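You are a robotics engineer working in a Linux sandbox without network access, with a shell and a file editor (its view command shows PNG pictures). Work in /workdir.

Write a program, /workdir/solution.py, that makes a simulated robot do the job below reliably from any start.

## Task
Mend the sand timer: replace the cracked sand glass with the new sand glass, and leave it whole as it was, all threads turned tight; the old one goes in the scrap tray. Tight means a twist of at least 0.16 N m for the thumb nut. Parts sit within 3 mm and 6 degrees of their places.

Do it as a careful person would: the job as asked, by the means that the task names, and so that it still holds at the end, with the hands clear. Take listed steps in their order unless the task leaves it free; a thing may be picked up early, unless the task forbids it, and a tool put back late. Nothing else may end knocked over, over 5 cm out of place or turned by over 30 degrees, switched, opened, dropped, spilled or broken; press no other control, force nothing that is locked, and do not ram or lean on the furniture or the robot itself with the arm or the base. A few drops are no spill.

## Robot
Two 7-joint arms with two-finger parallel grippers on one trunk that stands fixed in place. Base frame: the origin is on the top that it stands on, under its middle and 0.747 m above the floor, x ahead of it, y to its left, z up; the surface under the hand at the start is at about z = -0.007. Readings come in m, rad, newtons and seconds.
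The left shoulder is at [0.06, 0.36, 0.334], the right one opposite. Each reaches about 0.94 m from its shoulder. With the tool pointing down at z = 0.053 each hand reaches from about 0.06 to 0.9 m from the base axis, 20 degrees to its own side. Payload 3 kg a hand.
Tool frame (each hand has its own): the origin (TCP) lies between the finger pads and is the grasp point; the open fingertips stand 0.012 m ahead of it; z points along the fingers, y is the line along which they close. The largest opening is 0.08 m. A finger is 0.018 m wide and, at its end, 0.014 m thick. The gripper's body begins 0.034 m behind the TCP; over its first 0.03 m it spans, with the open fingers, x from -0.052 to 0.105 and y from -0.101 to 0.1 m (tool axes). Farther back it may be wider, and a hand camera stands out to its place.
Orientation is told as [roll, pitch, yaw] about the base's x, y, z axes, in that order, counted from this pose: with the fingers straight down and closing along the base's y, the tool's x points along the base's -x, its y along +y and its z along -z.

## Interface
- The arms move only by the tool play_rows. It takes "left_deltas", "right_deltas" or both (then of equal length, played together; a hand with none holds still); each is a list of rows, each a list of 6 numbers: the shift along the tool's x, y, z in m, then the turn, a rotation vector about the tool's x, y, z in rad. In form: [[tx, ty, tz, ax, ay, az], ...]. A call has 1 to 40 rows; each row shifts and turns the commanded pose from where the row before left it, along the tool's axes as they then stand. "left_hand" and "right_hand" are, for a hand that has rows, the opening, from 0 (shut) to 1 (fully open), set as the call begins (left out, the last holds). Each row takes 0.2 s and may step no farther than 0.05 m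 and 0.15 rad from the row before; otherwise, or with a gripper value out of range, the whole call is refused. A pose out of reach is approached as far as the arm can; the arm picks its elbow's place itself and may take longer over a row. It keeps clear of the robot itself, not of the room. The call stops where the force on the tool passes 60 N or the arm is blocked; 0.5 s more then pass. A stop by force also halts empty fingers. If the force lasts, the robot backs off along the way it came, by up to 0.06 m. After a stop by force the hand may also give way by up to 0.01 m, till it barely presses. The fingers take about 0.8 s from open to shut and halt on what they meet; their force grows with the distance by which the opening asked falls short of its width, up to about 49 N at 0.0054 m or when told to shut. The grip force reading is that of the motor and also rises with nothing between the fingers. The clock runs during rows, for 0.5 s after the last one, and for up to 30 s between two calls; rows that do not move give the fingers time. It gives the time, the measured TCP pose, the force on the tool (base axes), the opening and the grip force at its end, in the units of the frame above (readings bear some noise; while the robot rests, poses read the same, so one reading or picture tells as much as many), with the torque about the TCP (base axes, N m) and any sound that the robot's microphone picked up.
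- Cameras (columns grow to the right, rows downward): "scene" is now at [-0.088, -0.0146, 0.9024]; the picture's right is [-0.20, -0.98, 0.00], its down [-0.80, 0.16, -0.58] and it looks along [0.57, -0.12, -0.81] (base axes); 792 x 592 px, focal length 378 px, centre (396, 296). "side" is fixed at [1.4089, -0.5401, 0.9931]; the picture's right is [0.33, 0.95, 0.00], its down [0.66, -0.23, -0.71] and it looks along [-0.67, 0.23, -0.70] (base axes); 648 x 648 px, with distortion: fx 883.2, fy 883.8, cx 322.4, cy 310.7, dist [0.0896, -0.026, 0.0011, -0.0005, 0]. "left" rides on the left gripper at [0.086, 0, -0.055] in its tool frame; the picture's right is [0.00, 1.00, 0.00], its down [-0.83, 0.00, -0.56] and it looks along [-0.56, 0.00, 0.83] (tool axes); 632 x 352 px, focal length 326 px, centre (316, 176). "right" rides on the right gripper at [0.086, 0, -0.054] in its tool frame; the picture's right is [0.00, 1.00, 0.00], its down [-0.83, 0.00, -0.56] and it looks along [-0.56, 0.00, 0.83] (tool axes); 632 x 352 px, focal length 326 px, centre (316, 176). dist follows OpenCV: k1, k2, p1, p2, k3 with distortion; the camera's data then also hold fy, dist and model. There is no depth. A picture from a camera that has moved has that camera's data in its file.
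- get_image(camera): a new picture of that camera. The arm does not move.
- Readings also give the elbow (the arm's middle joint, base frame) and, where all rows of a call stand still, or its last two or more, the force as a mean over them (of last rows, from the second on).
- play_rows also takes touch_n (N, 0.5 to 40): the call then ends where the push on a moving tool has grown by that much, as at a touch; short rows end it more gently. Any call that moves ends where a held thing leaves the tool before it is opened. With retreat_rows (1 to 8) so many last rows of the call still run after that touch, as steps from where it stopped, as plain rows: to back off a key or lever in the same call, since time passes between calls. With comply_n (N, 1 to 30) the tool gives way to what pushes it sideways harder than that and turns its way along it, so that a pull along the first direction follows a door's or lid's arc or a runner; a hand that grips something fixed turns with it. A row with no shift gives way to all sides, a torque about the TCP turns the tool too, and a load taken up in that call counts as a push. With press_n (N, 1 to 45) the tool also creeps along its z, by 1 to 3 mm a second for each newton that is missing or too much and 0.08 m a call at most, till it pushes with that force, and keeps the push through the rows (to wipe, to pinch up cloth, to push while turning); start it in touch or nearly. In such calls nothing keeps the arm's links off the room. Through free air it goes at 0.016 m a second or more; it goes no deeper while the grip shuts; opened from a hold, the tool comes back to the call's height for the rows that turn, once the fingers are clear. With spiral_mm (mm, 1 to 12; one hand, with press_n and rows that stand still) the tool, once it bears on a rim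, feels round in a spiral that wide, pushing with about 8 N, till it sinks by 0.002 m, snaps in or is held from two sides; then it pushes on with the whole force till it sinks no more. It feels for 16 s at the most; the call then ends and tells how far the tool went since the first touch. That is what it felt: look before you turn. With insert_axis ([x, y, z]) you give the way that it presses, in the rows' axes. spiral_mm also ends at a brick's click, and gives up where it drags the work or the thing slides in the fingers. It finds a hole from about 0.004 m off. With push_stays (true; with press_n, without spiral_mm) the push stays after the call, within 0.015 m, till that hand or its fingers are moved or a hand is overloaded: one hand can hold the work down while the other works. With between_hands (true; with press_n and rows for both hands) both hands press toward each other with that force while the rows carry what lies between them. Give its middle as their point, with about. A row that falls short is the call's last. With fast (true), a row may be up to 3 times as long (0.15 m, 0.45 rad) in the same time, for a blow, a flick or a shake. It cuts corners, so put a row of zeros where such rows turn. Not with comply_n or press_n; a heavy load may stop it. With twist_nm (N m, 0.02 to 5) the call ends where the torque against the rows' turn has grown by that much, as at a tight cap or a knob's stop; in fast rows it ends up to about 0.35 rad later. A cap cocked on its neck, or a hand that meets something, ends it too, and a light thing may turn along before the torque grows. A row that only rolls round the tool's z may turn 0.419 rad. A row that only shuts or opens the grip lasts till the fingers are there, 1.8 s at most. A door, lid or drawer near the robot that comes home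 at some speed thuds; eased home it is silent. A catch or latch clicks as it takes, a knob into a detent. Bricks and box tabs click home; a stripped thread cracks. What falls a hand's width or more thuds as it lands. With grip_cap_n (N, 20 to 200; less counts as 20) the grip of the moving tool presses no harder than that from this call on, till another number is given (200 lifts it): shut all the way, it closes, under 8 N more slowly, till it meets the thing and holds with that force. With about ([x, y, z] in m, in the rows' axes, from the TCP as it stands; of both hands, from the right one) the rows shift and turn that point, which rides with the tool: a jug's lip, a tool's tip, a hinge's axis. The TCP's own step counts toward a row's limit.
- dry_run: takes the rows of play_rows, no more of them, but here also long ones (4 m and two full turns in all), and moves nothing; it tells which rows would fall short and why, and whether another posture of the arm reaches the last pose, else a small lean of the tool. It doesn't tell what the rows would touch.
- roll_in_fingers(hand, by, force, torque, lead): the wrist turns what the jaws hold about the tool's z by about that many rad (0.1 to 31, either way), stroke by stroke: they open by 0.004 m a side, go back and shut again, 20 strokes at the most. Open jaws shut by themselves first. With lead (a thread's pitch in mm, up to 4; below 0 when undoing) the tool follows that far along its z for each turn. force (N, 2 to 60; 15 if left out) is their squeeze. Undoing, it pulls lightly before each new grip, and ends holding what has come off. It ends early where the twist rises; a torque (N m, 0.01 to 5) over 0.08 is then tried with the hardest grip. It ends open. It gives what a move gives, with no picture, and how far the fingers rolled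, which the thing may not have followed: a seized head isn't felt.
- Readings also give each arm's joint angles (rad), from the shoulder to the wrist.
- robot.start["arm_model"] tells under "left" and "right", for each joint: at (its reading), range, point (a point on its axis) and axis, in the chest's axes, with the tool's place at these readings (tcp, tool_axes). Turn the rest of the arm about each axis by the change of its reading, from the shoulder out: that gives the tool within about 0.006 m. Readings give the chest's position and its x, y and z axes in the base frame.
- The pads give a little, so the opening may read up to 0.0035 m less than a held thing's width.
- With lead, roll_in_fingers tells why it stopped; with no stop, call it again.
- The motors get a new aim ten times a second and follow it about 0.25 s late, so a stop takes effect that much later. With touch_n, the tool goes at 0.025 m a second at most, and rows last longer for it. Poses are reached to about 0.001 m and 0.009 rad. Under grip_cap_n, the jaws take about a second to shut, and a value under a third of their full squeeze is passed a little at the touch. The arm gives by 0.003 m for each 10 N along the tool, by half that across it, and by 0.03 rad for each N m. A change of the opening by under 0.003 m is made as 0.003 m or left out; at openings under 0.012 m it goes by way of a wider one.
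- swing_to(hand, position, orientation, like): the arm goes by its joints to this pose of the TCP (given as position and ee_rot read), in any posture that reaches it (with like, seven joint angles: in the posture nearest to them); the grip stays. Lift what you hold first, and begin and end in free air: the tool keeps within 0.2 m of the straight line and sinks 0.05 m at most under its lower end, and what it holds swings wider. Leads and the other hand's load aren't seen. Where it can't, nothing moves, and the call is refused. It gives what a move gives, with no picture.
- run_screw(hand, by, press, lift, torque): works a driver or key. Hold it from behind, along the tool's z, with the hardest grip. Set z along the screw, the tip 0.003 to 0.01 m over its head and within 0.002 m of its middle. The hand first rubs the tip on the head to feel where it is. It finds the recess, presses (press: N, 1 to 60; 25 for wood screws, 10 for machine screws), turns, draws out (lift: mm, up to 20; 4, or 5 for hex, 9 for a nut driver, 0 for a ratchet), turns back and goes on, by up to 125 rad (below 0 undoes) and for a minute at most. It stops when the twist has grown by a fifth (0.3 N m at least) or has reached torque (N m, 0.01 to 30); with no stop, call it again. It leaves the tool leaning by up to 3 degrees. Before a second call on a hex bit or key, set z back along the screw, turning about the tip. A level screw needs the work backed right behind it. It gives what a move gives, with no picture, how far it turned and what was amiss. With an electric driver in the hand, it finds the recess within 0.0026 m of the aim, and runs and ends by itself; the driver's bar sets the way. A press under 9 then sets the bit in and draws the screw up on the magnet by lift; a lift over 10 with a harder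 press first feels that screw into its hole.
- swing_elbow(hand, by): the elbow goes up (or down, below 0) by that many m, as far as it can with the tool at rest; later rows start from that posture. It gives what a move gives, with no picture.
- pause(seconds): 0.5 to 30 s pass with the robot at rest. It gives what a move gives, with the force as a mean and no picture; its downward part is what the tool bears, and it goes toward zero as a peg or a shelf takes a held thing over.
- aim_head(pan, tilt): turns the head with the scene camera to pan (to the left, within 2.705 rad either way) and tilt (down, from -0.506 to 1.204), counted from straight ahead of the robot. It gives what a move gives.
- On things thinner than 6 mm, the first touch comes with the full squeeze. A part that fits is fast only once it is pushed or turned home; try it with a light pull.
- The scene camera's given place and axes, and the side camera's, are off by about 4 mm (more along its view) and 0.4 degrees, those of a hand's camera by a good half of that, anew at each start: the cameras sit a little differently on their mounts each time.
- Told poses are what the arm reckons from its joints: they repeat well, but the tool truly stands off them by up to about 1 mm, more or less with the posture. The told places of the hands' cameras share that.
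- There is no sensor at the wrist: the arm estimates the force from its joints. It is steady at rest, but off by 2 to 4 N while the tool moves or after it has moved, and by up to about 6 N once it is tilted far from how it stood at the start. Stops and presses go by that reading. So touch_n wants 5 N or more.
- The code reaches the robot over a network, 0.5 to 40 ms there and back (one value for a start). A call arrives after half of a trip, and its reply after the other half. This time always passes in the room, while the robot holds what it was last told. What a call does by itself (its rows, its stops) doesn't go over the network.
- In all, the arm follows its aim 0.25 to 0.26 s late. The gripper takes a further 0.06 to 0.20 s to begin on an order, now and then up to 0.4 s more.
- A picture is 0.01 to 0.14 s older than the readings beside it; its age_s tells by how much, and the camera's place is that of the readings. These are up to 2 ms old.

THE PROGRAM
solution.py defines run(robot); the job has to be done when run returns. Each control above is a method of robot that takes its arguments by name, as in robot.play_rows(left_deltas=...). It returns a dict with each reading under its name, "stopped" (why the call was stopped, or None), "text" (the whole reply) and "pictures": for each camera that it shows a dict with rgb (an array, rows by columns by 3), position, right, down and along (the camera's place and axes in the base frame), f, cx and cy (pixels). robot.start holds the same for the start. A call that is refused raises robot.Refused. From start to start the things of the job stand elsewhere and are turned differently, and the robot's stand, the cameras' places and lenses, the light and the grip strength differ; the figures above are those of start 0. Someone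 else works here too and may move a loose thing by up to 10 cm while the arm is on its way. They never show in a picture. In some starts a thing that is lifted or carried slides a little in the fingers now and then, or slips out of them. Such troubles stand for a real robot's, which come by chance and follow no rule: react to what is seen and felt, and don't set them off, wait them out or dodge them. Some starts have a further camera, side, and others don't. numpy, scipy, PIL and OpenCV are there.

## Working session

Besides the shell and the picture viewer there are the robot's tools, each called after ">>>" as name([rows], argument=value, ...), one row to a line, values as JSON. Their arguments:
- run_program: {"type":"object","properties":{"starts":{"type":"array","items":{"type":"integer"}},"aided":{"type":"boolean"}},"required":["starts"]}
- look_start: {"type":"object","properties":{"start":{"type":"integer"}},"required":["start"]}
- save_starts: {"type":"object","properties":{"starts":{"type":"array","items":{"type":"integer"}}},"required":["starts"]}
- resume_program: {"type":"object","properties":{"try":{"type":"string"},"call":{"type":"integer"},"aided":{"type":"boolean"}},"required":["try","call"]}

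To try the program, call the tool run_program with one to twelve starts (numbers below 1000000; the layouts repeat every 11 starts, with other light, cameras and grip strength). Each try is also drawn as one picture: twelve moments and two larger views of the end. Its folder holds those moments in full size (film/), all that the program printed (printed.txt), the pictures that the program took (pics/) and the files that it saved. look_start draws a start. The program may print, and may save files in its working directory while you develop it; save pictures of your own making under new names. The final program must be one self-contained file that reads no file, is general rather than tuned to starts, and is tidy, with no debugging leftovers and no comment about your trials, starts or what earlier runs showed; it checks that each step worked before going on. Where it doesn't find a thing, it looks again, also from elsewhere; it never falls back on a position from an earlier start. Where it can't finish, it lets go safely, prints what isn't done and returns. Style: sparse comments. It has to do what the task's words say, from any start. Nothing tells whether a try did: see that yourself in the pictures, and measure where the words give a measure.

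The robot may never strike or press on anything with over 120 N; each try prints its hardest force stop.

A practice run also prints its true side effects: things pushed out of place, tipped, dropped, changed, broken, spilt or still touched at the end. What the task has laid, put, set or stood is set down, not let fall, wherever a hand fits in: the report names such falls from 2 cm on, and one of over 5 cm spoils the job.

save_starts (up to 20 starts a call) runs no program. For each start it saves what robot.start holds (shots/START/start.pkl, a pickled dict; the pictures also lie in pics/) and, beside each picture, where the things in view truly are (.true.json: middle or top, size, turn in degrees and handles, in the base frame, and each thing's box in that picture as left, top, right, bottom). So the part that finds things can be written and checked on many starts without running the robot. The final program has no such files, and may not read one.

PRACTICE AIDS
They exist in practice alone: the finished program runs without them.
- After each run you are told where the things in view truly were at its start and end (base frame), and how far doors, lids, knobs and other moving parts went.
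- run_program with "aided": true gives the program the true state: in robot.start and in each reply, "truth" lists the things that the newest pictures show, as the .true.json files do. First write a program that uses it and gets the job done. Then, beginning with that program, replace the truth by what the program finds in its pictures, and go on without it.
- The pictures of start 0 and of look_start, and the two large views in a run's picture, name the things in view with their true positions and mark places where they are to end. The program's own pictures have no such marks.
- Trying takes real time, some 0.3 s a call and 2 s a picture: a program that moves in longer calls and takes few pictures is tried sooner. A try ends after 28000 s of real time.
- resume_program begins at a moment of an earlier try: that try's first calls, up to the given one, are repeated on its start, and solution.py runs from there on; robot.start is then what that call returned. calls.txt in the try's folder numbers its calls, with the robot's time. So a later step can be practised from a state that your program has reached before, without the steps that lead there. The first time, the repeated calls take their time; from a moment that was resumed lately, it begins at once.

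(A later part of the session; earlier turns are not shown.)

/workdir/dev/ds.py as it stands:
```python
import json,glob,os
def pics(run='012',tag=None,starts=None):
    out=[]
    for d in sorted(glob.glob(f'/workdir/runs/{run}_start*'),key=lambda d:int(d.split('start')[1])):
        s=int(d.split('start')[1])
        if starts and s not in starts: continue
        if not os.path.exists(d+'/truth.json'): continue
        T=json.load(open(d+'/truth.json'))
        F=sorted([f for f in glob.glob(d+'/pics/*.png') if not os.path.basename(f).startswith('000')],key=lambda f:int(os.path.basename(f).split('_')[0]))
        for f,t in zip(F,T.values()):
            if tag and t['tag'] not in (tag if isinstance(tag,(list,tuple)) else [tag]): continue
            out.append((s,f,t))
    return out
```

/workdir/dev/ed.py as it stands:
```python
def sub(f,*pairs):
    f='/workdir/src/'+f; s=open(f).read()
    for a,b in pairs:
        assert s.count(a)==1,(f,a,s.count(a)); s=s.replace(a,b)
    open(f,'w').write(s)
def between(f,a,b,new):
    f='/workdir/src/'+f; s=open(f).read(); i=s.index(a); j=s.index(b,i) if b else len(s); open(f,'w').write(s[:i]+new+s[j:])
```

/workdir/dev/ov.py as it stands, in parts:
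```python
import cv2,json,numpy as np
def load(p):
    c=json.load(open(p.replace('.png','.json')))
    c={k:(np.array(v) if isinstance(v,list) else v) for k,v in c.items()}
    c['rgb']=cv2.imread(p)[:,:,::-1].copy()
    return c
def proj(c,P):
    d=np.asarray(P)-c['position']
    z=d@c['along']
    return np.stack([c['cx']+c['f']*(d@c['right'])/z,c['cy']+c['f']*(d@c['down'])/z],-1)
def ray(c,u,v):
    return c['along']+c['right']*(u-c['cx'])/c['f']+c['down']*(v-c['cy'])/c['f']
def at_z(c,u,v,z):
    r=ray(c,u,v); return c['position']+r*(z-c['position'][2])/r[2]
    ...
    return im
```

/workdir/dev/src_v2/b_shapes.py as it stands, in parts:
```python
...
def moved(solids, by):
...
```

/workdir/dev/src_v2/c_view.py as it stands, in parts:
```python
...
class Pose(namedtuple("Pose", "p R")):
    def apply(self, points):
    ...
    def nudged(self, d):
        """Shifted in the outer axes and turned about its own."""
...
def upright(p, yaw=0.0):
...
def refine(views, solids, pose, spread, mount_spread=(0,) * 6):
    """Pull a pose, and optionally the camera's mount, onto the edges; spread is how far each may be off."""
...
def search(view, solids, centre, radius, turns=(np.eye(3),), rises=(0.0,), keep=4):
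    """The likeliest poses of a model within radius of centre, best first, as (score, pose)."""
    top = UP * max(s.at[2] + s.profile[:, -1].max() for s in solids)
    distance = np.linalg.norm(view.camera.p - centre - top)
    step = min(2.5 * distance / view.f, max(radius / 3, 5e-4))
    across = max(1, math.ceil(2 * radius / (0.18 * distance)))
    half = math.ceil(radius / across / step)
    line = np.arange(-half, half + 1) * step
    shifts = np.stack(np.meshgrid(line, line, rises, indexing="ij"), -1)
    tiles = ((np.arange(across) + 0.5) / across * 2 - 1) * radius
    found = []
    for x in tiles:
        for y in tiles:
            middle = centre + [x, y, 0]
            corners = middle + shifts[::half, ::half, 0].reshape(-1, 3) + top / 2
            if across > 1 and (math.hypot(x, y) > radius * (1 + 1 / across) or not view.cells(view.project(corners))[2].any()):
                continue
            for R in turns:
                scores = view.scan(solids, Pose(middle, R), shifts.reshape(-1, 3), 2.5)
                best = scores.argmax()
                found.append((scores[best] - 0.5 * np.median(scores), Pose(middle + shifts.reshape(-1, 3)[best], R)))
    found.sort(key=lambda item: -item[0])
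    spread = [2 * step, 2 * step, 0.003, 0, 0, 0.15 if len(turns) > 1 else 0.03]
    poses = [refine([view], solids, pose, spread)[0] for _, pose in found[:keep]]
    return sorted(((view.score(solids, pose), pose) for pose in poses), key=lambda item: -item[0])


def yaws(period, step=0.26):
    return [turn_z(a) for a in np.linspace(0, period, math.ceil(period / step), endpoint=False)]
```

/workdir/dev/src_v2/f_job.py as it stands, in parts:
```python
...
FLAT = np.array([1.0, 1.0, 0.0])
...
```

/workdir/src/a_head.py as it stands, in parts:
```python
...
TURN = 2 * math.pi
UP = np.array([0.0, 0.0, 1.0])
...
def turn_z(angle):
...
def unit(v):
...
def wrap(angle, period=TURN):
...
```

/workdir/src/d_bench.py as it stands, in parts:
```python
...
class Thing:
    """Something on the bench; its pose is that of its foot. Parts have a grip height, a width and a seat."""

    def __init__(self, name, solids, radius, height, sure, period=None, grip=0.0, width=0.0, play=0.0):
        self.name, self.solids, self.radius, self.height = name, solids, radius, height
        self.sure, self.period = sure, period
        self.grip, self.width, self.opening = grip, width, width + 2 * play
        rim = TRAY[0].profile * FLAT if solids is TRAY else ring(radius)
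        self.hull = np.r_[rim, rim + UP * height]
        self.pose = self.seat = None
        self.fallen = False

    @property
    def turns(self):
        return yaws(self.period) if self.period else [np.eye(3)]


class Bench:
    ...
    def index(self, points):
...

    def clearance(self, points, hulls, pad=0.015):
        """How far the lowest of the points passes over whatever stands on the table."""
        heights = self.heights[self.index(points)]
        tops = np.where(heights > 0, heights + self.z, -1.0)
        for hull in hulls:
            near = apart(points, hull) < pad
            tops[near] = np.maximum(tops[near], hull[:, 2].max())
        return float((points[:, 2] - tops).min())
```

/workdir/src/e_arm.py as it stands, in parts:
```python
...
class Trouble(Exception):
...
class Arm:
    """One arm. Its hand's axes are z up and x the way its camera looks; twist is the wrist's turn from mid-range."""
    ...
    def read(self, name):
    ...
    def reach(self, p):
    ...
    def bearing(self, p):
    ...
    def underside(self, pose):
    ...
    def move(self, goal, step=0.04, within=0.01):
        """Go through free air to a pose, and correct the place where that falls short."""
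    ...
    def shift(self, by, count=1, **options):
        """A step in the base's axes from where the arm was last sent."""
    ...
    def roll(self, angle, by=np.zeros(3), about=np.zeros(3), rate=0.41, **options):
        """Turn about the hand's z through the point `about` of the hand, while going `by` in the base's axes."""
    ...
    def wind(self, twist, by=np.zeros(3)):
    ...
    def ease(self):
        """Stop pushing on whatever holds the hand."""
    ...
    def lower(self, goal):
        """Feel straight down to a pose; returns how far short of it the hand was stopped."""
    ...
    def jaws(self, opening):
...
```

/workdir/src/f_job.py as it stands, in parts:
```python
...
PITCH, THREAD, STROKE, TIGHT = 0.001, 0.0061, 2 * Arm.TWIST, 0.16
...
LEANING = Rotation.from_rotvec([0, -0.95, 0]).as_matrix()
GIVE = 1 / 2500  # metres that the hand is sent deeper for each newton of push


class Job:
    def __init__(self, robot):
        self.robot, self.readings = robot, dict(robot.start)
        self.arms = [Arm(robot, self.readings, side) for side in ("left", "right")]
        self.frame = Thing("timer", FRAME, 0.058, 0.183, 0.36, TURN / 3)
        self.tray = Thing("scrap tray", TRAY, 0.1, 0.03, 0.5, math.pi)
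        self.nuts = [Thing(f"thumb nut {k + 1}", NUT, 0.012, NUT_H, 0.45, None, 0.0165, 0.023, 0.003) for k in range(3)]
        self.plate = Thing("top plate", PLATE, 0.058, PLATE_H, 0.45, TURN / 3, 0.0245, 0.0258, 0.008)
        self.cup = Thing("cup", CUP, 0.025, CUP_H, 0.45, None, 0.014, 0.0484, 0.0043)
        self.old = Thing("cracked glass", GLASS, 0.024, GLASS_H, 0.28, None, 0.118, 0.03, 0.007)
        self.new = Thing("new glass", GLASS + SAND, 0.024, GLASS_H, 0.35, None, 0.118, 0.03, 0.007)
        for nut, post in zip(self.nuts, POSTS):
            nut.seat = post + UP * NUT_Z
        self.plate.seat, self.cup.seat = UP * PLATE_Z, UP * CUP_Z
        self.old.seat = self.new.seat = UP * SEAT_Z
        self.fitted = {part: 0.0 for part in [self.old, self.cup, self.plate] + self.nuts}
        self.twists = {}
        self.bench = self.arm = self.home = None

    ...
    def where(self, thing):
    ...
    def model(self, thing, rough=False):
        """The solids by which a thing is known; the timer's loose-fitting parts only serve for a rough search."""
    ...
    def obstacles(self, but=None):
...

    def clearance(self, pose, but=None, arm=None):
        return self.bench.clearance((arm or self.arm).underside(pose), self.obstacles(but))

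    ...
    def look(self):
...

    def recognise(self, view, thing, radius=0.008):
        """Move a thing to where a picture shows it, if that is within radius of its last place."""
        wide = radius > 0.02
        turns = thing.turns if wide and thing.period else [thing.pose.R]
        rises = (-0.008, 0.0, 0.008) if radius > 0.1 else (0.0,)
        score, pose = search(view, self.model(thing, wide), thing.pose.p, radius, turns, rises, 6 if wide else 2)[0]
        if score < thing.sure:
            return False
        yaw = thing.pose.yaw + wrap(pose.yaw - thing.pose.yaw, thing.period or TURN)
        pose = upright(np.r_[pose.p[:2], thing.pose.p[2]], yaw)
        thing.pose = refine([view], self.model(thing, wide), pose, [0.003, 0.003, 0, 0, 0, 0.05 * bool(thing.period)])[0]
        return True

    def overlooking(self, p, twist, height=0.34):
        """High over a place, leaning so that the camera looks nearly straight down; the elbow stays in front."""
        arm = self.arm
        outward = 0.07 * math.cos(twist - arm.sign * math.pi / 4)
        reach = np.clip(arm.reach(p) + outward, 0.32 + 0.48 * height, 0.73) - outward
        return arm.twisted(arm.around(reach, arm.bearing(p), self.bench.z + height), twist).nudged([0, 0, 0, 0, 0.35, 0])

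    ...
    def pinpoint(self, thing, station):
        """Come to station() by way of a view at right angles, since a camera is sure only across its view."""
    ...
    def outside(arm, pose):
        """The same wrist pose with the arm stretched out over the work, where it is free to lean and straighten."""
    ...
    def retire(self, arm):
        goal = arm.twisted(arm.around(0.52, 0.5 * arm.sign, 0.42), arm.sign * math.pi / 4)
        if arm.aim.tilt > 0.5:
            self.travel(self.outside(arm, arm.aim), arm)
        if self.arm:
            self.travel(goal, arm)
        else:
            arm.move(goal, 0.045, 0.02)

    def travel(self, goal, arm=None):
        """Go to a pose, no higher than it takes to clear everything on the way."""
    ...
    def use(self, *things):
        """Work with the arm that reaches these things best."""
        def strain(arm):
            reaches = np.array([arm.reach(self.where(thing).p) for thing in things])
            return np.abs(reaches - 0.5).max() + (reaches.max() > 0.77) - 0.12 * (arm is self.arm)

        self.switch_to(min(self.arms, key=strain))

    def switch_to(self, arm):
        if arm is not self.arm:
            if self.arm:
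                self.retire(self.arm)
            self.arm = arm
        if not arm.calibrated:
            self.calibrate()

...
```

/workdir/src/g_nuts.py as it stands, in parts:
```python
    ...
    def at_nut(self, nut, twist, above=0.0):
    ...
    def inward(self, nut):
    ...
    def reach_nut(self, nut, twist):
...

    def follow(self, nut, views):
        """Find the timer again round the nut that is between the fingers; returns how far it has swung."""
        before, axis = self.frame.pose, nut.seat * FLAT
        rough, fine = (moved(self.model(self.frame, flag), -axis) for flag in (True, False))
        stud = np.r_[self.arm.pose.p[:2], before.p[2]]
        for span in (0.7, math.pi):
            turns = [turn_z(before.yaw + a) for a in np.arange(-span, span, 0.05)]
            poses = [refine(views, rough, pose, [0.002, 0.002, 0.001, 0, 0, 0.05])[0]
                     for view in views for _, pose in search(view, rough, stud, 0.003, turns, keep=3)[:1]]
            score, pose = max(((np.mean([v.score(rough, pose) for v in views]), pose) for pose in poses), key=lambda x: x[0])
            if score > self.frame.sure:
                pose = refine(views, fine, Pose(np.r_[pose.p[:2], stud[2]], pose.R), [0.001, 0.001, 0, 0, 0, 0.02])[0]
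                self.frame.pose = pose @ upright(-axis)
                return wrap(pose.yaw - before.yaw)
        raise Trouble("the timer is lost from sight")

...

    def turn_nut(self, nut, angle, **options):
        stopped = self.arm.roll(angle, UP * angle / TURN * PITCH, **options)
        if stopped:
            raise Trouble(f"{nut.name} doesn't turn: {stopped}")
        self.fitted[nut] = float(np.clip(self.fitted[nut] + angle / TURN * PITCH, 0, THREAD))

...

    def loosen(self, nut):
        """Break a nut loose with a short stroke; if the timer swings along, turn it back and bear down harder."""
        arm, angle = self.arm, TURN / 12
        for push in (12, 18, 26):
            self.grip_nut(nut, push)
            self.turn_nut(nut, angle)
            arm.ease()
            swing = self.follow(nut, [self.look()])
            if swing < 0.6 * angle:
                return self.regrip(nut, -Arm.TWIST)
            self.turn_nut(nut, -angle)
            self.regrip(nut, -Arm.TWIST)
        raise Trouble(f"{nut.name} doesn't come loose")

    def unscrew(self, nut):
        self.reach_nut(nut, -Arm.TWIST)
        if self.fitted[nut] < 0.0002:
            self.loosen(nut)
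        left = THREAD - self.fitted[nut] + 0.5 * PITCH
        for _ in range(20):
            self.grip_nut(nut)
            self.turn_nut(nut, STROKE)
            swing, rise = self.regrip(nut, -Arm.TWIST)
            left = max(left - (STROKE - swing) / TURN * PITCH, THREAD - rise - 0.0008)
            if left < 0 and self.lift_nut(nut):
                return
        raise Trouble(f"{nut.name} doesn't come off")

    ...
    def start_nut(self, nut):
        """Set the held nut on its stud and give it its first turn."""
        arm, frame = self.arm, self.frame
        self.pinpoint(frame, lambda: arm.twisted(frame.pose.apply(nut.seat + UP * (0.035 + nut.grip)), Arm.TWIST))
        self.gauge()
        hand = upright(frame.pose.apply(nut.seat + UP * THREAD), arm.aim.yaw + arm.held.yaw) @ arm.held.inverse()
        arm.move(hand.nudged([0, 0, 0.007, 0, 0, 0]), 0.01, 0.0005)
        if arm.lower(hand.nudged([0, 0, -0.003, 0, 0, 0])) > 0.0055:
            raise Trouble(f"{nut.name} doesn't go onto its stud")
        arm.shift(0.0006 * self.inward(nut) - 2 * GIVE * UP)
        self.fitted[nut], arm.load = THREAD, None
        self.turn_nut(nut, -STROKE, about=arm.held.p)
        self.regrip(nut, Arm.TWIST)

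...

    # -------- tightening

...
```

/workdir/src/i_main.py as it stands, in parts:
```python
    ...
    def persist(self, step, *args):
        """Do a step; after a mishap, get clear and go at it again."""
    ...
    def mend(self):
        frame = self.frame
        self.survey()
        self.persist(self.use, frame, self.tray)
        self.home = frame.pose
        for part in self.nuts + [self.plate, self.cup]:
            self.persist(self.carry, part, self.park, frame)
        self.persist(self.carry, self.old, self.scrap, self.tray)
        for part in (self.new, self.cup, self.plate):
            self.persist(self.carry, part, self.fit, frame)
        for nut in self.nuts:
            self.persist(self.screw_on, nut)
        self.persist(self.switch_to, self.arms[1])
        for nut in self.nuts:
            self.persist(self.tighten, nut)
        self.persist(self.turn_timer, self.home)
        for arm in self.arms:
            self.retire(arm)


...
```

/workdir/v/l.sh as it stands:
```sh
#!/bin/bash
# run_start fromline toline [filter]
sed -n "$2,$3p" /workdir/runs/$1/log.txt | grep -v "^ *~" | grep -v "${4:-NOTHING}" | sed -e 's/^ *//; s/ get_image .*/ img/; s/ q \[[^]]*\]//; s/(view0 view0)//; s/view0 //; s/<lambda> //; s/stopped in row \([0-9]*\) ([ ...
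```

```bash
cd /workdir; sed -n 8,18p runs/008_start3/log.txt | cut -c1-220; echo; sed -n 30,48p runs/012_start2/log.txt | cut -c1-200; echo; sed -n 32,44p runs/012_start5/log.txt | cut -c1-200; ls runs | grep -E "^0(08|09|10|11|12|13)" | tr '\n' ' '; for r in runs/02[01]*; do echo $r $(grep -c "= grasp" $r/log.txt) $(grep "= grasp" $r/log.txt | awk '{print $3}' | sort | uniq -c | tr -s ' \n' ' '); done
```

```text
8 go 493.1 p [0.497,0.3992,0.2494] e [-0,0.2,-0.6] [-0.007,-0.002,-1.57] F [-1.8,-0.9,0.4] T [-0.04,-0.25,0.03] 0.0361 0.0
9 go 494.7 p [0.4959,0.3997,0.0598] e [-1.1,0.7,-0.2] [-0.005,-0.002,-1.565] F [-0.3,-0.8,1.5] T [0.09,-0.12,-0.11] 0.0361 0.0
10 settle 495.4 p [0.4965,0.3982,0.0599] e [-1.6,-0.1,-0.3] [-0.007,-0.002,-1.566] F [-0.6,-2.6,-0.2] T [0.27,-0.19,-0.06] 0.0361 0.1
11 settle 496.2 p [0.4974,0.3994,0.0597] e [-1.2,0.3,-0.6] [-0.007,-0.002,-1.566] F [-0.6,-1.6,-0.3] T [0.17,-0.22,-0.09] 0.0361 0.0
12 by 498.2 p [0.497,0.3992,0.0238] e [0,0.2,-0.2] [-0.007,-0.002,-1.566] F [-1,-0.6,1.8] T [-0.05,-0.1,-0.1] 0.0361 0.1
13 grip 499.1 p [0.497,0.3992,0.0238] e [0,0.2,-0.2] [-0.007,-0.002,-1.566] F [-0.9,-0.5,2.2] T [-0.08,-0.07,-0.1] 0.023 63.1
       nut [0.497,0.398,0.016] -72.0 12 frame [0.543,0.059,0.081] 67.0 0
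14 by 501.6 p [0.4989,0.3987,0.2445] e [1.9,-0.3,0.5] [-0.007,-0.002,-1.566] F [-1.5,-0.6,-1.2] T [-0.09,-0.11,0.06] 0.023 62.7
15 go 502.6 p [0.5094,0.3237,0.2453] e [-34.6,264.7,-4.7] [-0.005,0.007,-1.215] F [-1.5,-0.4,0.3] T [-0.04,-0.11,-0.03] 0.0 45.8 heard: thud stopped in row 3 (left hand): the held thing left the tool; the commanded pose 
16 pic left
17 go 505.8 p [0.2316,0.1796,0.2114] e [-316.884,165.265,1.4] [-0.009,0.007,-1.213] F [1.4,-1.9,1.7] T [0.05,0.14,0.04] 0.0 45.4

30 go 37.0 p [0.4364,0.282,0.3306] e [0.4,1,0.6] [0,0.002,-0.208] F [-1.9,0.7,0.5] T [-0.1,-0.25,0.03] 0.0299 0.0
31 pic left
32 go 38.9 p [0.436,0.2808,0.2168] e [0,-0.2,0.8] [0,0,-0.208] F [0.7,-0.9,1] T [0.13,-0.02,-0.03] 0.0439 0.1
33 pic left
34 roll 40.5 p [0.4359,0.2805,0.2166] e [-0.1,-0.5,0.6] [-0.002,0.002,-2.213] F [-0.4,-0.3,0.1] T [0.1,-0.11,-0.05] 0.0439 0.0
35 pic left
36 roll 42.0 p [0.4361,0.2805,0.2165] e [0.1,-0.5,0.5] [-0.002,0.002,-0.201] F [-1.4,0.3,-0.5] T [-0.04,-0.36,0] 0.0439 0.1
37 go 43.0 p [0.4358,0.2806,0.1563] e [-0.2,-0.4,0.3] [-0.002,0.002,-0.21] F [-0.9,-1,1.1] T [0.16,-0.11,0] 0.0439 0.1
38 settle 43.7 p [0.4369,0.2806,0.1566] e [0.7,-0.8,0.9] [-0.002,0.002,-0.21] F [-0.7,-0.6,0.8] T [0.13,-0.06,0.04] 0.0439 0.0
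39 settle 44.5 p [0.4357,0.2818,0.1554] e [0.4,-0,0.3] [-0.002,0,-0.21] F [-1.2,-0.4,1.4] T [0.12,-0.2,0.06] 0.0439 0.1
40 pic left
41 by 45.8 p [0.4352,0.2815,0.1216] e [-0.8,0.5,-0.4] [-0.002,0.002,-0.212] F [-1,-1,0.5] T [0.04,-0.23,0.08] 0.0439 0.1
42 grip 47.0 p [0.435,0.2816,0.1214] e [-1,0.6,-0.6] [-0.002,0.002,-0.212] F [-0.9,-1,0.6] T [0.02,-0.24,0.07] 0.0294 48.9
43 pic left
44 by 48.1 p [0.4346,0.2821,0.1816] e [-1.4,1.1,-0.4] [0,0,-0.212] F [-0.6,-0.3,0.2] T [-0.11,-0.13,-0.1] 0.0 35.5 stopped in row 3 (left hand): the held thing left the tool; the commanded pose is now
45 pic left
       new san[0.436,0.28,0.062] y-157 t0
46 by 49.3 p [0.4346,0.2819,0.1318] e [0,-0.2,0.2] [-0.002,0.002,-0.212] F [-1.8,-0.6,3] T [0.05,-0.32,0.08] 0.0 35.0
47 by 50.3 p [0.4346,0.2819,0.1318] e [0,-0.2,15.2] [-0.002,0.002,-0.212] F [-1.3,0.5,0.7] T [-0.08,-0.15,0.11] 0.0 35.0 stopped in row 2 (left hand): the force on the tool changed by as much as was a

32 pic left
33 roll 35.6 p [0.3429,0.012,0.2167] e [-0.1,0,0.7] [0.001,-0.002,-0.883] F [-1.5,1.1,0.9] T [-0.26,-0.18,0.12] 0.044 0.0
34 go 36.5 p [0.3431,0.0121,0.157] e [0.1,0.1,1] [0.002,0,-0.893] F [0.1,2,0.2] T [-0.32,0.03,0.08] 0.044 0.1
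35 settle 37.2 p [0.3428,0.0121,0.1555] e [-0.1,0.2,0.5] [0.002,0,-0.892] F [0.7,2,0.3] T [-0.21,0.09,0.18] 0.044 0.2
36 settle 37.9 p [0.3428,0.0121,0.1556] e [-0.3,0.3,0.1] [0.002,0,-0.892] F [0.7,2,0.4] T [-0.21,0.09,0.18] 0.044 0.3
37 pic left
38 by 39.2 p [0.3427,0.012,0.122] e [-0.3,0,0] [0,0,-0.892] F [0.6,0.9,-0.1] T [-0.18,0,0.17] 0.044 0.1
39 grip 40.5 p [0.3427,0.012,0.1221] e [-0.3,0,0.1] [0,-0.002,-0.892] F [0.3,0.3,-0.3] T [-0.08,-0.05,0.11] 0.0293 34.4
40 pic left
41 by 41.9 p [0.3431,0.0122,0.1813] e [0.1,0.2,-0.7] [0.002,0.002,-0.892] F [-0.9,1,0] T [-0.21,-0.09,-0.03] 0.0 18.3 stopped in row 3 (left hand): the held thing left the tool; the commanded pose is 
42 pic left
       new san[0.345,0.011,0.061] y109 t1
43 by 43.0 p [0.343,0.0123,0.1314] e [-0.1,0.1,0.1] [0.002,0.002,-0.892] F [0.5,2,4.4] T [-0.25,0.02,0.19] 0.0 18.8
008_start3 009_start3 010_start0 010_start3 010_start6 011_start1 011_start2 011_start3 011_start6 012_start0 012_start1 012_start10 012_start14 012_start18 012_start2 012_start4 012_start5 012_start6 012_start7 012_start8 012_start9 013_start0 013_start3 runs/020_start0 8 2 cracked 1 cup 1 new 3 thumb 1 top
runs/020_start1 12 1 cracked 2 cup 1 new 6 thumb 2 top
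runs/020_start2 3 3 thumb
runs/020_start3 4 3 thumb 1 top
runs/020_start7 4 3 thumb 1 top
runs/021_start10 0
runs/021_start4 0
runs/021_start5 0
runs/021_start6 0
runs/021_start8 0
runs/021_start9 0
```

```bash
cd /workdir; n=$(grep -n "> tighten thumb nut 3" runs/024_start21/log.txt | head -1 | cut -d: -f1); sed -n "$n,\$p" runs/024_start21/log.txt | grep -E "get_image|pinpoint" | cut -c1-200 | head -8; grep -n "nut_rise thumb nut 3" runs/024_start21/log.txt | tail -10 | awk '{print $NF}' | tr '\n' ' '; cat dev/vis.py; cat dev/ed.py
```

```text
  . 997 get_image right timer[503,60,79]y-179 new s[504,60,82]y118 cork [503,60,139]y113 top p[503,60,157]y179 thumb[503,15,164]y136 thumb[541,83,165]y39 thumb[463,83,165]y116 crack[521,-155,56]y75
  . 999 get_image right timer[503,60,79]y-179 new s[504,60,82]y118 cork [503,60,139]y113 top p[503,60,157]y179 thumb[503,15,164]y136 thumb[541,83,165]y39 thumb[463,83,165]y116 crack[521,-155,56]y75
  = pinpoint timer station -> (view0 view0) [502.5,60.4,-6.0]y150.8 ERR[-0.5,0.4,0.3]y-0.2 t0
 . 1011 get_image right timer[502,63,79]y56 new s[501,62,82]y-6 cork [501,63,139]y-12 top p[502,63,157]y54 thumb[465,88,164]y11 thumb[499,18,165]y-85 thumb[543,82,165]y-9 crack[521,-155,56]y75
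 . 1013 get_image right timer[502,63,79]y56 new s[501,62,82]y-6 cork [501,63,139]y-12 top p[502,63,157]y54 thumb[465,88,164]y11 thumb[499,18,165]y-85 thumb[543,82,165]y-9 crack[521,-155,56]y75
 = pinpoint timer <lambda> -> (view0 view0) [501.8,62.8,-6.0]y4.6 ERR[-0.2,-0.2,0.3]y-21.4 t0
 . 1019 get_image right timer[502,63,79]y56 new s[501,62,82]y-6 cork [501,63,139]y-12 top p[502,63,157]y54 thumb[465,88,164]y11 thumb[499,18,165]y-85 thumb[543,82,165]y-9 crack[521,-155,56]y75
 . 1022 get_image right timer[502,63,79]y56 new s[501,62,82]y-6 cork [501,63,139]y-12 top p[502,63,157]y54 thumb[465,88,164]y11 thumb[499,18,165]y-85 thumb[543,82,165]y-9 crack[521,-155,56]y75
0.005914 0.005928 0.005382 0.004453 0.003717 0.00299 0.002145 0.001619 0.000836 8.183e-05 import sys,json,glob,pickle
sys.path[:0]=['/workdir/dev','/workdir/v']
exec(''.join(open(f).read() for f in sorted(glob.glob('/workdir/src/[a-z]_*.py'))))
import ov
from ds import pics
from mont import mont
def lv(f): return View(ov.load(f))
def draw(v,items,s=2,edges=False,box=None):
    im=cv2.resize(v.rgb[:,:,::-1],None,fx=s,fy=s,interpolation=cv2.INTER_CUBIC)
    if edges:
        v.find_edges()
        for u in v.edges: cv2.circle(im,tuple(np.int32((u+0.5)*s)),0,(255,255,0),-1)
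    for so,po in items:
        pts,n,e,gap,o=v.match(so,po)
        for u,g in zip(v.project(po.apply(pts)),gap): cv2.circle(im,tuple(np.int32((u+0.5)*s)),1,(0,255,0) if g<1.6 else (0,0,255),-1)
    if box: im=im[box[1]*s:box[3]*s,box[0]*s:box[2]*s]
    return im
def T(t,name,i=0): return [x for x in t['truth'] if x['name']==name][i]
def tframe(t):
    f=T(t,'timer frame'); return upright(np.array(f['centre'])-[0,0,0.0853],math.radians(f['yaw']+90))
def timer(nuts=(0,1,2)):
    s=moved(DISC,UP*PLATE_Z)+FRAME
    for k in nuts: s=s+moved(NUT,POSTS[k]+UP*NUT_Z)
    return s
def grid(r,step,rz=0,sz=None):
    a=np.arange(-r,r+1e-9,step); z=np.arange(-rz,rz+1e-9,sz or step)
    return np.stack(np.meshgrid(a,a,z),-1).reshape(-1,3)
def single(v,S,p,r=0.009,rz=0.009):
    g=grid(r,0.001,rz,0.0015); sc=v.scan(S,p,g,2.5); p=Pose(p.p+g[sc.argmax()],p.R)
    return refine([v],S,p,[.003,.003,.003,0,0,.05])[0]
def calib(vs,S,p0):
    P=[single(v,S,p0) for v in vs]
    A=np.concatenate([np.c_[np.eye(3),-v.camera.R] for v in vs]+[np.c_[np.zeros((3,3)),np.eye(3)*0.1]])
    x=np.linalg.lstsq(A,np.concatenate([q.p for q in P]+[np.zeros(3)]),rcond=None)[0]
    m0=upright(x[3:])
    for v in vs: v.camera=v.camera@m0
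    q,m=refine(vs,S,Pose(x[:3],P[0].R),[.003,.003,.003,0,0,.05],[.002]*3+[.005]*3)
    for v in vs: v.camera=v.camera@m
    return q,m0@m
def shape_stats(items,names):
    acc={}
    for v,S,q in items:
        pts,n,e,gap,o=v.match(S,q)
        u=v.project(q.apply(pts)); res=((e-u)*n).sum(1)
        at=np.array([S[i//100].at for i in o]); rad=unit((pts-at)*[1,1,0])
        jr=((v.project(q.apply(pts+1e-3*rad))-u)*n).sum(1); jz=((v.project(q.apply(pts+1e-3*UP))-u)*n).sum(1)
        for i in range(len(o)):
            key=(names[o[i]//100],o[i]%100,tuple(np.round(S[o[i]//100].profile[o[i]%50]*1000,2).tolist()))
            acc.setdefault(key,[]).append((jr[i],jz[i],res[i],gap[i]))
    for key in sorted(acc):
        a=np.array(acc[key]); ok=a[:,3]<3.0
        if ok.sum()<10: print(key,len(a),'few'); continue
        r=least_squares(lambda x:np.r_[a[ok,:2]@x-a[ok,2],x*1.0],[0,0],loss='cauchy',f_scale=0.5)
        print(key,len(a),'hit %.2f'%(a[:,3]<1.6).mean(),'dr %.2f dz %.2f'%tuple(r.x),'mad %.2f'%np.median(np.abs(r.fun)))
def sub(f,*pairs):
    f='/workdir/src/'+f; s=open(f).read()
    for a,b in pairs:
        assert s.count(a)==1,(f,a,s.count(a)); s=s.replace(a,b)
    open(f,'w').write(s)
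def between(f,a,b,new):
    f='/workdir/src/'+f; s=open(f).read(); i=s.index(a); j=s.index(b,i) if b else len(s); open(f,'w').write(s[:i]+new+s[j:])
```

```bash
cd /workdir; n=$(grep -n "> tighten thumb nut 3" runs/024_start21/log.txt | head -1 | cut -d: -f1); W=200 v/l.sh 024_start21 $((n+14)) $((n+48)); cd v; python pic.py 024_start21 2 999 1013
```

```text
1000 [502.7,60.8,191.8] [0.1,0.0,150.7] F [1.1,-1.2,1.3] o31.6 g0
1001 [503.0,60.9,172.4] [0.1,0.0,150.7] F [1.4,-1.0,2.2] o31.6 g0
= lower [502.5,60.4,171.5]y150.8 -> 0.0009 
1002 _hand=0 [502.7,60.6,171.2] [0.0,0.0,150.7] F [2.5,1.3,2.0] o24.6 g46
1003 [502.8,62.7,171.4] [-0.1,0.0,1.7] F [1.1,0.9,0.3] o24.4 g46
1004 [502.8,62.7,171.4] [-0.1,0.0,1.7] F [1.6,-0.2,-2.0] o24.4 g46
1005 _hand=0.3975 [502.8,62.8,171.7] [-0.1,0.0,1.7] F [1.8,0.1,0.7] o31.4 g0
1006 [502.9,62.4,217.3] [-0.1,0.0,1.7] F [1.4,-0.5,-0.2] o31.4 g0
1007 _hand=0.3625 [502.9,62.4,217.3] [-0.1,0.0,1.7] F [1.4,-0.5,-0.2] o28.6 g0
1008 [502.9,62.4,217.3] [-0.1,0.0,1.7] F [1.3,-0.5,-0.2] o28.6 g0
. 1009 swing_to right [0.75,0.32,0.01,1.96,-0.01,0.87,0.74]
1010 [481.5,22.5,216.2] [-0.2,0.1,31.8] F [1.7,0.5,1.4] o28.6 g0
. 1011 img
= recognise timer -> True s0.37 [502.2,62.9,-6.0]y5.4
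1012 [483.1,21.9,216.3] [0.0,0.2,121.6] F [1.6,-0.7,-0.4] o28.6 g0
. 1013 img
= pinpoint timer -> [501.8,62.8,-6.0]y4.6 ERR[-0.2,-0.2,0.3]y-21.4 t0
1014 [483.2,21.9,216.4] [0.0,0.2,121.5] F [1.5,-0.6,-0.4] o28.6 g0
1015 [483.2,22.0,261.5] [0.0,0.2,121.5] F [2.0,-1.2,-1.3] o28.6 g0
> tighten n3
> turn_timer [503.0,62.3,-6.0]y1.7
1016 _hand=0.3625 [483.2,22.0,261.3] [0.0,0.2,121.5] F [2.0,-1.2,-1.3] o28.6 g0
```

View /tmp/m.png

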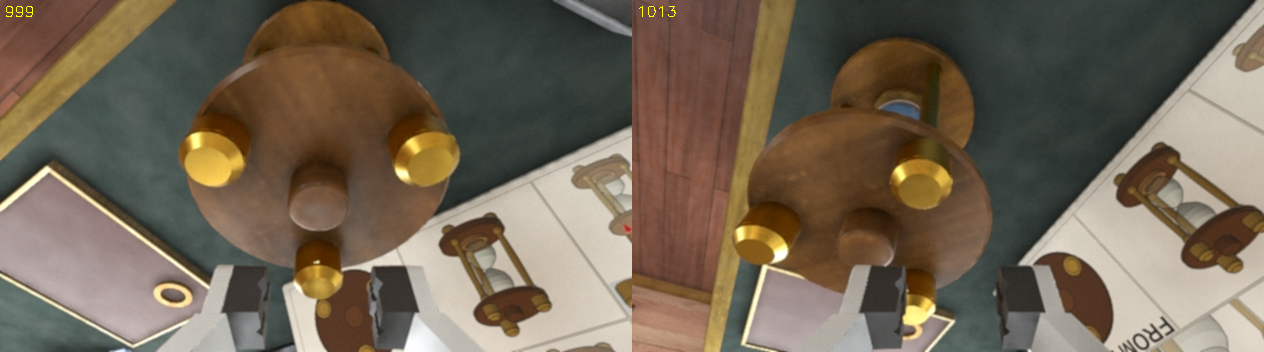

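```bash
cd /workdir; cp -r src dev/src_v3; python - <<'E'
exec(open('dev/ed.py').read())
between('f_job.py','    def recognise(','    def overlooking(','''    def recognise(self, view, thing, radius=0.008):
        """Move a thing to where a picture shows it, if that is within radius of its last place."""
        pose, solids = thing.pose, self.model(thing, radius > 0.02)
        if radius > 0.02:
            rises = (-0.008, 0.0, 0.008) if radius > 0.1 else (0.0,)
            pose = search(view, solids, pose.p, radius, thing.turns, rises, 6)[0][1]
        score, pose = search(view, solids, pose.p, 0.008, [pose.R @ R for R in yaws(thing.period, 0.05)], keep=3)[0]
        if score < thing.sure:
            return False
        yaw = thing.pose.yaw + wrap(pose.yaw - thing.pose.yaw, thing.period or TURN)
        pose = upright(np.r_[pose.p[:2], thing.pose.p[2]], yaw)
        thing.pose = refine([view], solids, pose, [0.003, 0.003, 0, 0, 0, 0.05 * bool(thing.period)])[0]
        return True

''')
sub('c_view.py',('''    return sorted(((view.score(solids, pose), pose) for pose in poses), key=lambda item: -item[0])
''','''    return sorted(((view.score(solids, pose), pose) for pose in poses), key=lambda item: -item[0]) or [(0.0, upright(centre))]
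'''),('''    return [turn_z(a) for a in np.linspace(0, period, math.ceil(period / step), endpoint=False)]''',
'''    return [turn_z(a) for a in np.linspace(0, period, max(1, math.ceil(period / step)), endpoint=False)]'''))
sub('d_bench.py',('period=None','period=0.0'),('''        self.sure, self.period = sure, period
''','''        self.sure, self.period, self.turns = sure, period, yaws(period)
'''),('''
    @property
    def turns(self):
        return yaws(self.period) if self.period else [np.eye(3)]
''',''))
s=open('src/f_job.py').read()
s=s.replace('0.45, None, ','0.45, 0, ').replace('0.28, None, ','0.28, 0, ').replace('0.35, None, ','0.35, 0, ').replace('TURN / 3, 0.0245,','TURN / 3, 0.0237,')
open('src/f_job.py','w').write(s)
between('g_nuts.py','    def follow(','    def turn_nut(','''    def follow(self, part, views):
        """Find the timer again round the part that is between the fingers; returns how far it has swung."""
        before, axis = self.frame.pose, part.seat * FLAT
        rough, fine = (moved(self.model(self.frame, flag), -axis) for flag in (True, False))
        pivot = np.r_[self.arm.pose.p[:2], before.p[2]]
        for span in (0.7, math.pi):
            turns = [turn_z(before.yaw + a) for a in np.arange(-span, span, 0.05)]
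            poses = [refine(views, rough, pose, [0.002, 0.002, 0.001, 0, 0, 0.05])[0]
                     for view in views for _, pose in search(view, rough, pivot, 0.003, turns, keep=3)[:1]]
            score, pose = max(((np.mean([v.score(rough, pose) for v in views]), pose) for pose in poses), key=lambda x: x[0])
            if score > self.frame.sure:
                pose = refine(views, fine, Pose(np.r_[pose.p[:2], pivot[2]], pose.R), [0.001, 0.001, 0, 0, 0, 0.02])[0]
                self.frame.pose = pose @ upright(-axis)
                return wrap(pose.yaw - before.yaw)
        raise Trouble("the timer is lost from sight")

    def pinch(self, nut):
        if abs(self.arm.jaws(0.0) - nut.width) > 0.004:
            raise Trouble(f"{nut.name} can't be gripped")

    def grip_nut(self, nut):
        """A light push down and toward the middle keeps all three feet on the table, so the timer doesn't swing."""
        arm = self.arm
        arm.move(upright(self.at_nut(nut, 0).p, arm.aim.yaw), 0.005)
        self.pinch(nut)
        arm.shift(0.0008 * self.inward(nut) - 0.0016 * UP)

''')
between('g_nuts.py','    def loosen(','    def unscrew(','')
sub('g_nuts.py',('''        if self.fitted[nut] < 0.0002:
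            self.loosen(nut)
''',''),('0.0006 * self.inward(nut) - 2 * GIVE * UP','0.0006 * self.inward(nut) - 0.0008 * UP'))
sub('f_job.py',('''GIVE = 1 / 2500  # metres that the hand is sent deeper for each newton of push
''',''))
between('g_nuts.py','    # -------- tightening',None,'''    # -------- with both hands

    def turn_timer(self, goal):
        """Turn and slide the timer on the table by its knob, which may creep round in the fingers."""
        arm, frame, plate = self.arm, self.frame, self.plate

        def missing():
            return wrap(goal.yaw - frame.pose.yaw), (goal.p - frame.pose.p) * FLAT

        def there():
            return abs(missing()[0]) < 0.06 and np.linalg.norm(missing()[1]) < 0.008

        def station():
            poses = [self.where(plate) @ upright(UP * (plate.grip + 0.048), k * TURN / 6) for k in range(6)]
            return min(poses, key=lambda pose: abs(arm.twist(pose) + 0.6 * missing()[0]))

        for _ in range(4):
            if there():
                return
            arm.jaws(plate.width + 0.006)
            self.pinpoint(frame, station)
            hand = upright(self.where(plate).apply(UP * (plate.grip + 0.002)), arm.aim.yaw)
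            arm.move(hand.nudged([0, 0, 0.02, 0, 0, 0]), 0.015, 0.0007)
            if arm.lower(hand) > 0.002 or abs(arm.jaws(0.0) - plate.width) > 0.004:
                raise Trouble("the timer's knob can't be gripped")
            for _ in range(8):
                angle, by = missing()
                angle = float(np.clip(angle, -0.6, 0.6))
                if there() or abs(arm.twist(arm.aim) + angle) > Arm.TWIST + 0.1:
                    break
                by = unit(by) * min(np.linalg.norm(by), 0.003 + 0.01 * abs(angle))
                arm.roll(angle, by, rate=0.15)
                frame.pose = upright(frame.pose.p + by, frame.pose.yaw + angle)
                self.follow(plate, [self.look()])
            arm.ease()
            arm.jaws(plate.width + 0.006)
            arm.shift(UP * 0.045, 3)
        raise Trouble("the timer can't be turned")

    def beside(self, timer, nut, heading, back=0.0):
        """The helping hand's pose with its fingers on both sides of a nut; it leans away from the working hand."""
        return (upright(timer.apply(nut.seat + UP * self.fitted[nut]), heading)
                @ Pose(np.array([-0.004 - back, 0, 0.019 + back / 3]), LEANING))

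    def stance(self, nut):
        """Which arm steadies the timer for a nut, at which other nut, and how the timer has to stand for that."""
        options = []
        for helper, worker in (self.arms, self.arms[::-1]):
            other = self.nuts[(self.nuts.index(nut) - helper.sign) % 3]
            slant = math.atan2(*(nut.seat - other.seat)[1::-1])
            for angle in (0.95, 0.7, 1.2, 0.45):
                heading = helper.bearing(self.home.p) - helper.sign * angle
                timer = upright(self.home.p, heading - slant)
                room = min(self.clearance(self.beside(timer, other, heading, back), self.frame, helper, 0.035)
                           for back in (0, 0.03, 0.06, 0.13))
                cost = (100 * max(0.015 - room, 0) + 10 * max(worker.reach(timer.p) - 0.65, 0)
                        + abs(angle - 0.95) + 0.1 * (worker is not self.arm))
                options.append((cost, worker, helper, other, slant, timer))
        return min(options, key=lambda option: option[0])[1:]

    def steadied(self, nut, work, sense):
        """The timer is too light to bear a twist, so the other hand steadies it at the next nut and feels the twist there."""
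        worker, helper, other, slant, timer = self.stance(nut)
        frame = self.frame
        self.switch_to(worker)
        self.turn_timer(timer)
        self.reach_nut(nut, worker.twist(upright(self.where(nut).p, frame.pose.yaw + slant + (6 - sense) * TURN / 12)))
        heading = frame.pose.yaw + slant
        ready = self.beside(frame.pose, other, heading, 0.13)
        helper.jaws(0.04)
        if helper.aim.tilt < 0.5:
            self.travel(self.outside(helper, ready), helper)
        self.travel(ready, helper)
        try:
            helper.move(self.beside(frame.pose, other, heading, 0.025), 0.02, 0.001)
            helper.move(self.beside(frame.pose, other, heading), 0.005, 0.001)
            idle, lever = np.array(helper.read("ft_force")), sense * np.cross(frame.pose.R @ (nut.seat - other.seat), UP)
            helper.jaws(other.width + 0.003)
            work(nut, lambda: float((helper.read("ft_force") - idle) @ lever))
        finally:
            helper.jaws(0.04)
            helper.move(ready, 0.02)
        worker.shift(UP * 0.045, 3)

    def loosen(self, nut, felt):
        """Undo a nut till felt(), the twist on it, is gone."""
        arm = self.arm
        start = arm.twist(arm.aim)
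        for stroke in range(8):
            self.pinch(nut)
            self.turn_nut(nut, TURN / 6, rate=0.07)
            twist = felt()
            arm.jaws(nut.opening)
            if stroke and twist < TIGHT:
                return
            arm.wind(start)
        raise Trouble(f"{nut.name} doesn't come loose")

    def tighten(self, nut, felt):
        """Turn a nut in short strokes till felt(), the twist on it, is well over what counts as tight."""
        arm = self.arm
        start, wanted = arm.twist(arm.aim), 2 * TIGHT
        for _ in range(14):
            self.pinch(nut)
            twist = 0.0
            while twist < 2 * TIGHT and start - arm.twist(arm.aim) < TURN / 6 - 0.01:
                self.turn_nut(nut, -TURN / (36 if twist < 0.3 * TIGHT else 72))
                twist = max(twist, felt())
            arm.jaws(nut.opening)
            if twist >= wanted:
                self.twists[nut], self.fitted[nut] = twist, 0.0
                return
            if twist > TIGHT:
                wanted = max(0.85 * wanted, 1.2 * TIGHT)
            arm.wind(start)
        raise Trouble(f"{nut.name} doesn't get tight")
''')
sub('f_job.py',('''    def clearance(self, pose, but=None, arm=None):
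        return self.bench.clearance((arm or self.arm).underside(pose), self.obstacles(but))''','''    def clearance(self, pose, but=None, arm=None, pad=0.015):
        return self.bench.clearance((arm or self.arm).underside(pose), self.obstacles(but), pad)'''),
('''        if arm is not self.arm:
            if self.arm:
                self.retire(self.arm)
            self.arm = arm
''','''        if arm is not self.arm:
            for each in self.arms:
                self.retire(each)
            self.arm = arm
'''),
('''        self.switch_to(min(self.arms, key=strain))
''','''        best, idle = sorted(self.arms, key=strain)
        self.retire(idle)
        self.switch_to(best)
'''),
('''        if arm.aim.tilt > 0.5:
            self.travel(self.outside(arm, arm.aim), arm)
''','''        if np.linalg.norm(arm.aim.p - goal.p) < 0.01:
            return
        if arm.aim.tilt > 0.5:
            self.travel(self.outside(arm, arm.aim), arm)
'''))
sub('d_bench.py',('hulls, pad=0.015):','hulls, pad):'))
between('i_main.py','        self.home = frame.pose','        for part in self.nuts + [self.plate','''        self.home = frame.pose
        for nut in self.nuts:
            self.persist(self.steadied, nut, self.loosen, 1)
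        self.persist(self.use, frame, self.tray)
''')
sub('i_main.py',('''        self.persist(self.switch_to, self.arms[1])
''',''),('self.persist(self.tighten, nut)','self.persist(self.steadied, nut, self.tighten, -1)'))
E
cat dev/t_park.py; cat dev/surv.py
```

```text
exec(open('/workdir/dev/surv.py').read())
import time
PX=300
ims=[];S=range(11)
for n in S:
    job=quick(n); im,P,px=topview(job); b=job.bench
    i,j=np.moveaxis(np.rint((P[...,:2]-b.CORNER)/b.CELL).astype(int),-1,0)
    outl(im,b.room[i,j]>0.015,(0,255,255)); outl(im,b.heights[i,j]>0.04,(255,0,255))
    for a in job.arms: a.calibrated=True
    job.use(job.frame,job.tray); t0=time.time(); r=[]
    for part in job.nuts+[job.plate,job.cup]:
        job.fitted.pop(part)
        def put(part,place,h):
            part.pose=upright(place); r.append('%.2f'%job.arm.reach(place)); cv2.circle(im,px(place),int(part.radius*PX),(255,255,255),-1)
            cv2.line(im,px(upright(place,h).apply(np.array([0,.1,0]))),px(upright(place,h).apply(np.array([0,-.1,0]))),(255,255,0),1)
        job.put=put
        try: job.park(part)
        except Trouble as e: r.append("X")
    print(n,job.arm.side,r,'%.1fs'%(time.time()-t0))
    ims.append(im)
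mont(ims,4,'/tmp/m.png',1,list(map(str,S)))
exec(open('/workdir/dev/vis.py').read())
class Fake:
    Refused=Exception
    def __init__(s,n):
        s.start=pickle.load(open(f'/workdir/shots/{n}/start.pkl','rb'))
def surveyed(n,f=None):
    f=f or sorted(glob.glob(f'/workdir/runs/02[01]_start{n}/pics/004_scene.png'))[0]
    job=Job(Fake(n%11)); job.retire=lambda a:None; job.head_view=lambda pan=None: lv(f)
    job.survey(); return job
PX=400
def topview(job,ext=(0.0,0.95,-0.75,0.65)):
    xs=np.arange(ext[1],ext[0],-1/PX); ys=np.arange(ext[3],ext[2],-1/PX)
    P=np.stack(np.meshgrid(xs,ys,[job.bench.z],indexing='ij'),-1)[:,:,0]
    u=job.bench.view.project(P).astype(np.float32)
    im=cv2.remap(job.bench.view.rgb[:,:,::-1],u[...,0],u[...,1],cv2.INTER_LINEAR)
    px=lambda p:(int((ext[3]-p[1])*PX),int((ext[1]-p[0])*PX))
    return np.ascontiguousarray(im),P,px
def outl(im,m,c):
    cv2.drawContours(im,cv2.findContours(np.uint8(m),cv2.RETR_LIST,cv2.CHAIN_APPROX_NONE)[0],-1,c,1)
def quick(n):
    f,P=pickle.load(open('/workdir/dev/surv.pkl','rb'))[n]
    job=Job(Fake(n%11))
    for t,p in zip((job.frame,job.tray,job.new),P): t.pose=Pose(*p)
    job.bench=Bench(lv(f),job.frame.pose.p); job.bench.map_out(job.obstacles()); return job
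```

```bash
cd /workdir; python - <<'E'
s=open('dev/t_park.py').read()
s=s.replace("    job.use(job.frame,job.tray); t0=time.time(); r=[]","""    job.retire=lambda a:None
    job.use(job.frame,job.tray); t0=time.time(); r=[job.arm.side]; job.home=job.frame.pose
    w,h,o,sl,tm=job.stance(job.nuts[0]); r+=[w.side,'%.2f %.2f'%(w.reach(tm.p),h.reach(tm.p)),'%.2f'%wrap(tm.yaw+sl-h.bearing(tm.p))]; job.switch_to(w); job.use(job.frame,job.tray)""")
open('dev/t_park.py','w').write(s)
E
python dev/t_park.py
```

```text
0 right ['right', 'right', '0.45 0.78', '-0.95', '0.67', '0.66', '0.61', '0.49', '0.67'] 5.7s
1 right ['right', 'right', '0.41 0.68', '-0.95', '0.67', '0.50', '0.57', '0.60', '0.58'] 7.2s
2 left ['right', 'left', '0.41 0.53', '0.95', '0.48', '0.48', '0.72', '0.62', '0.62'] 7.7s
3 left ['right', 'left', '0.56 0.63', '0.95', '0.67', '0.64', '0.59', '0.50', '0.42'] 1.1s
4 left ['right', 'left', '0.43 0.52', '0.95', '0.64', '0.38', '0.46', '0.65', '0.64'] 6.2s
5 right ['right', 'right', '0.44 0.70', '-0.95', '0.65', '0.66', '0.68', '0.66', '0.59'] 5.2s
6 right ['right', 'right', '0.47 0.55', '-0.95', '0.34', '0.30', '0.46', '0.38', '0.68'] 6.4s
7 left ['right', 'left', '0.49 0.65', '0.95', '0.68', '0.44', '0.64', '0.54', '0.47'] 3.6s
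8 right ['right', 'right', '0.45 0.71', '-0.95', '0.48', '0.72', '0.57', '0.66', '0.66'] 9.0s
9 right ['right', 'right', '0.49 0.57', '-0.95', '0.52', '0.49', '0.69', '0.38', '0.69'] 6.5s
10 right ['right', 'right', '0.61 0.53', '-0.95', '0.51', '0.35', '0.52', '0.42', '0.47'] 5.8s
```

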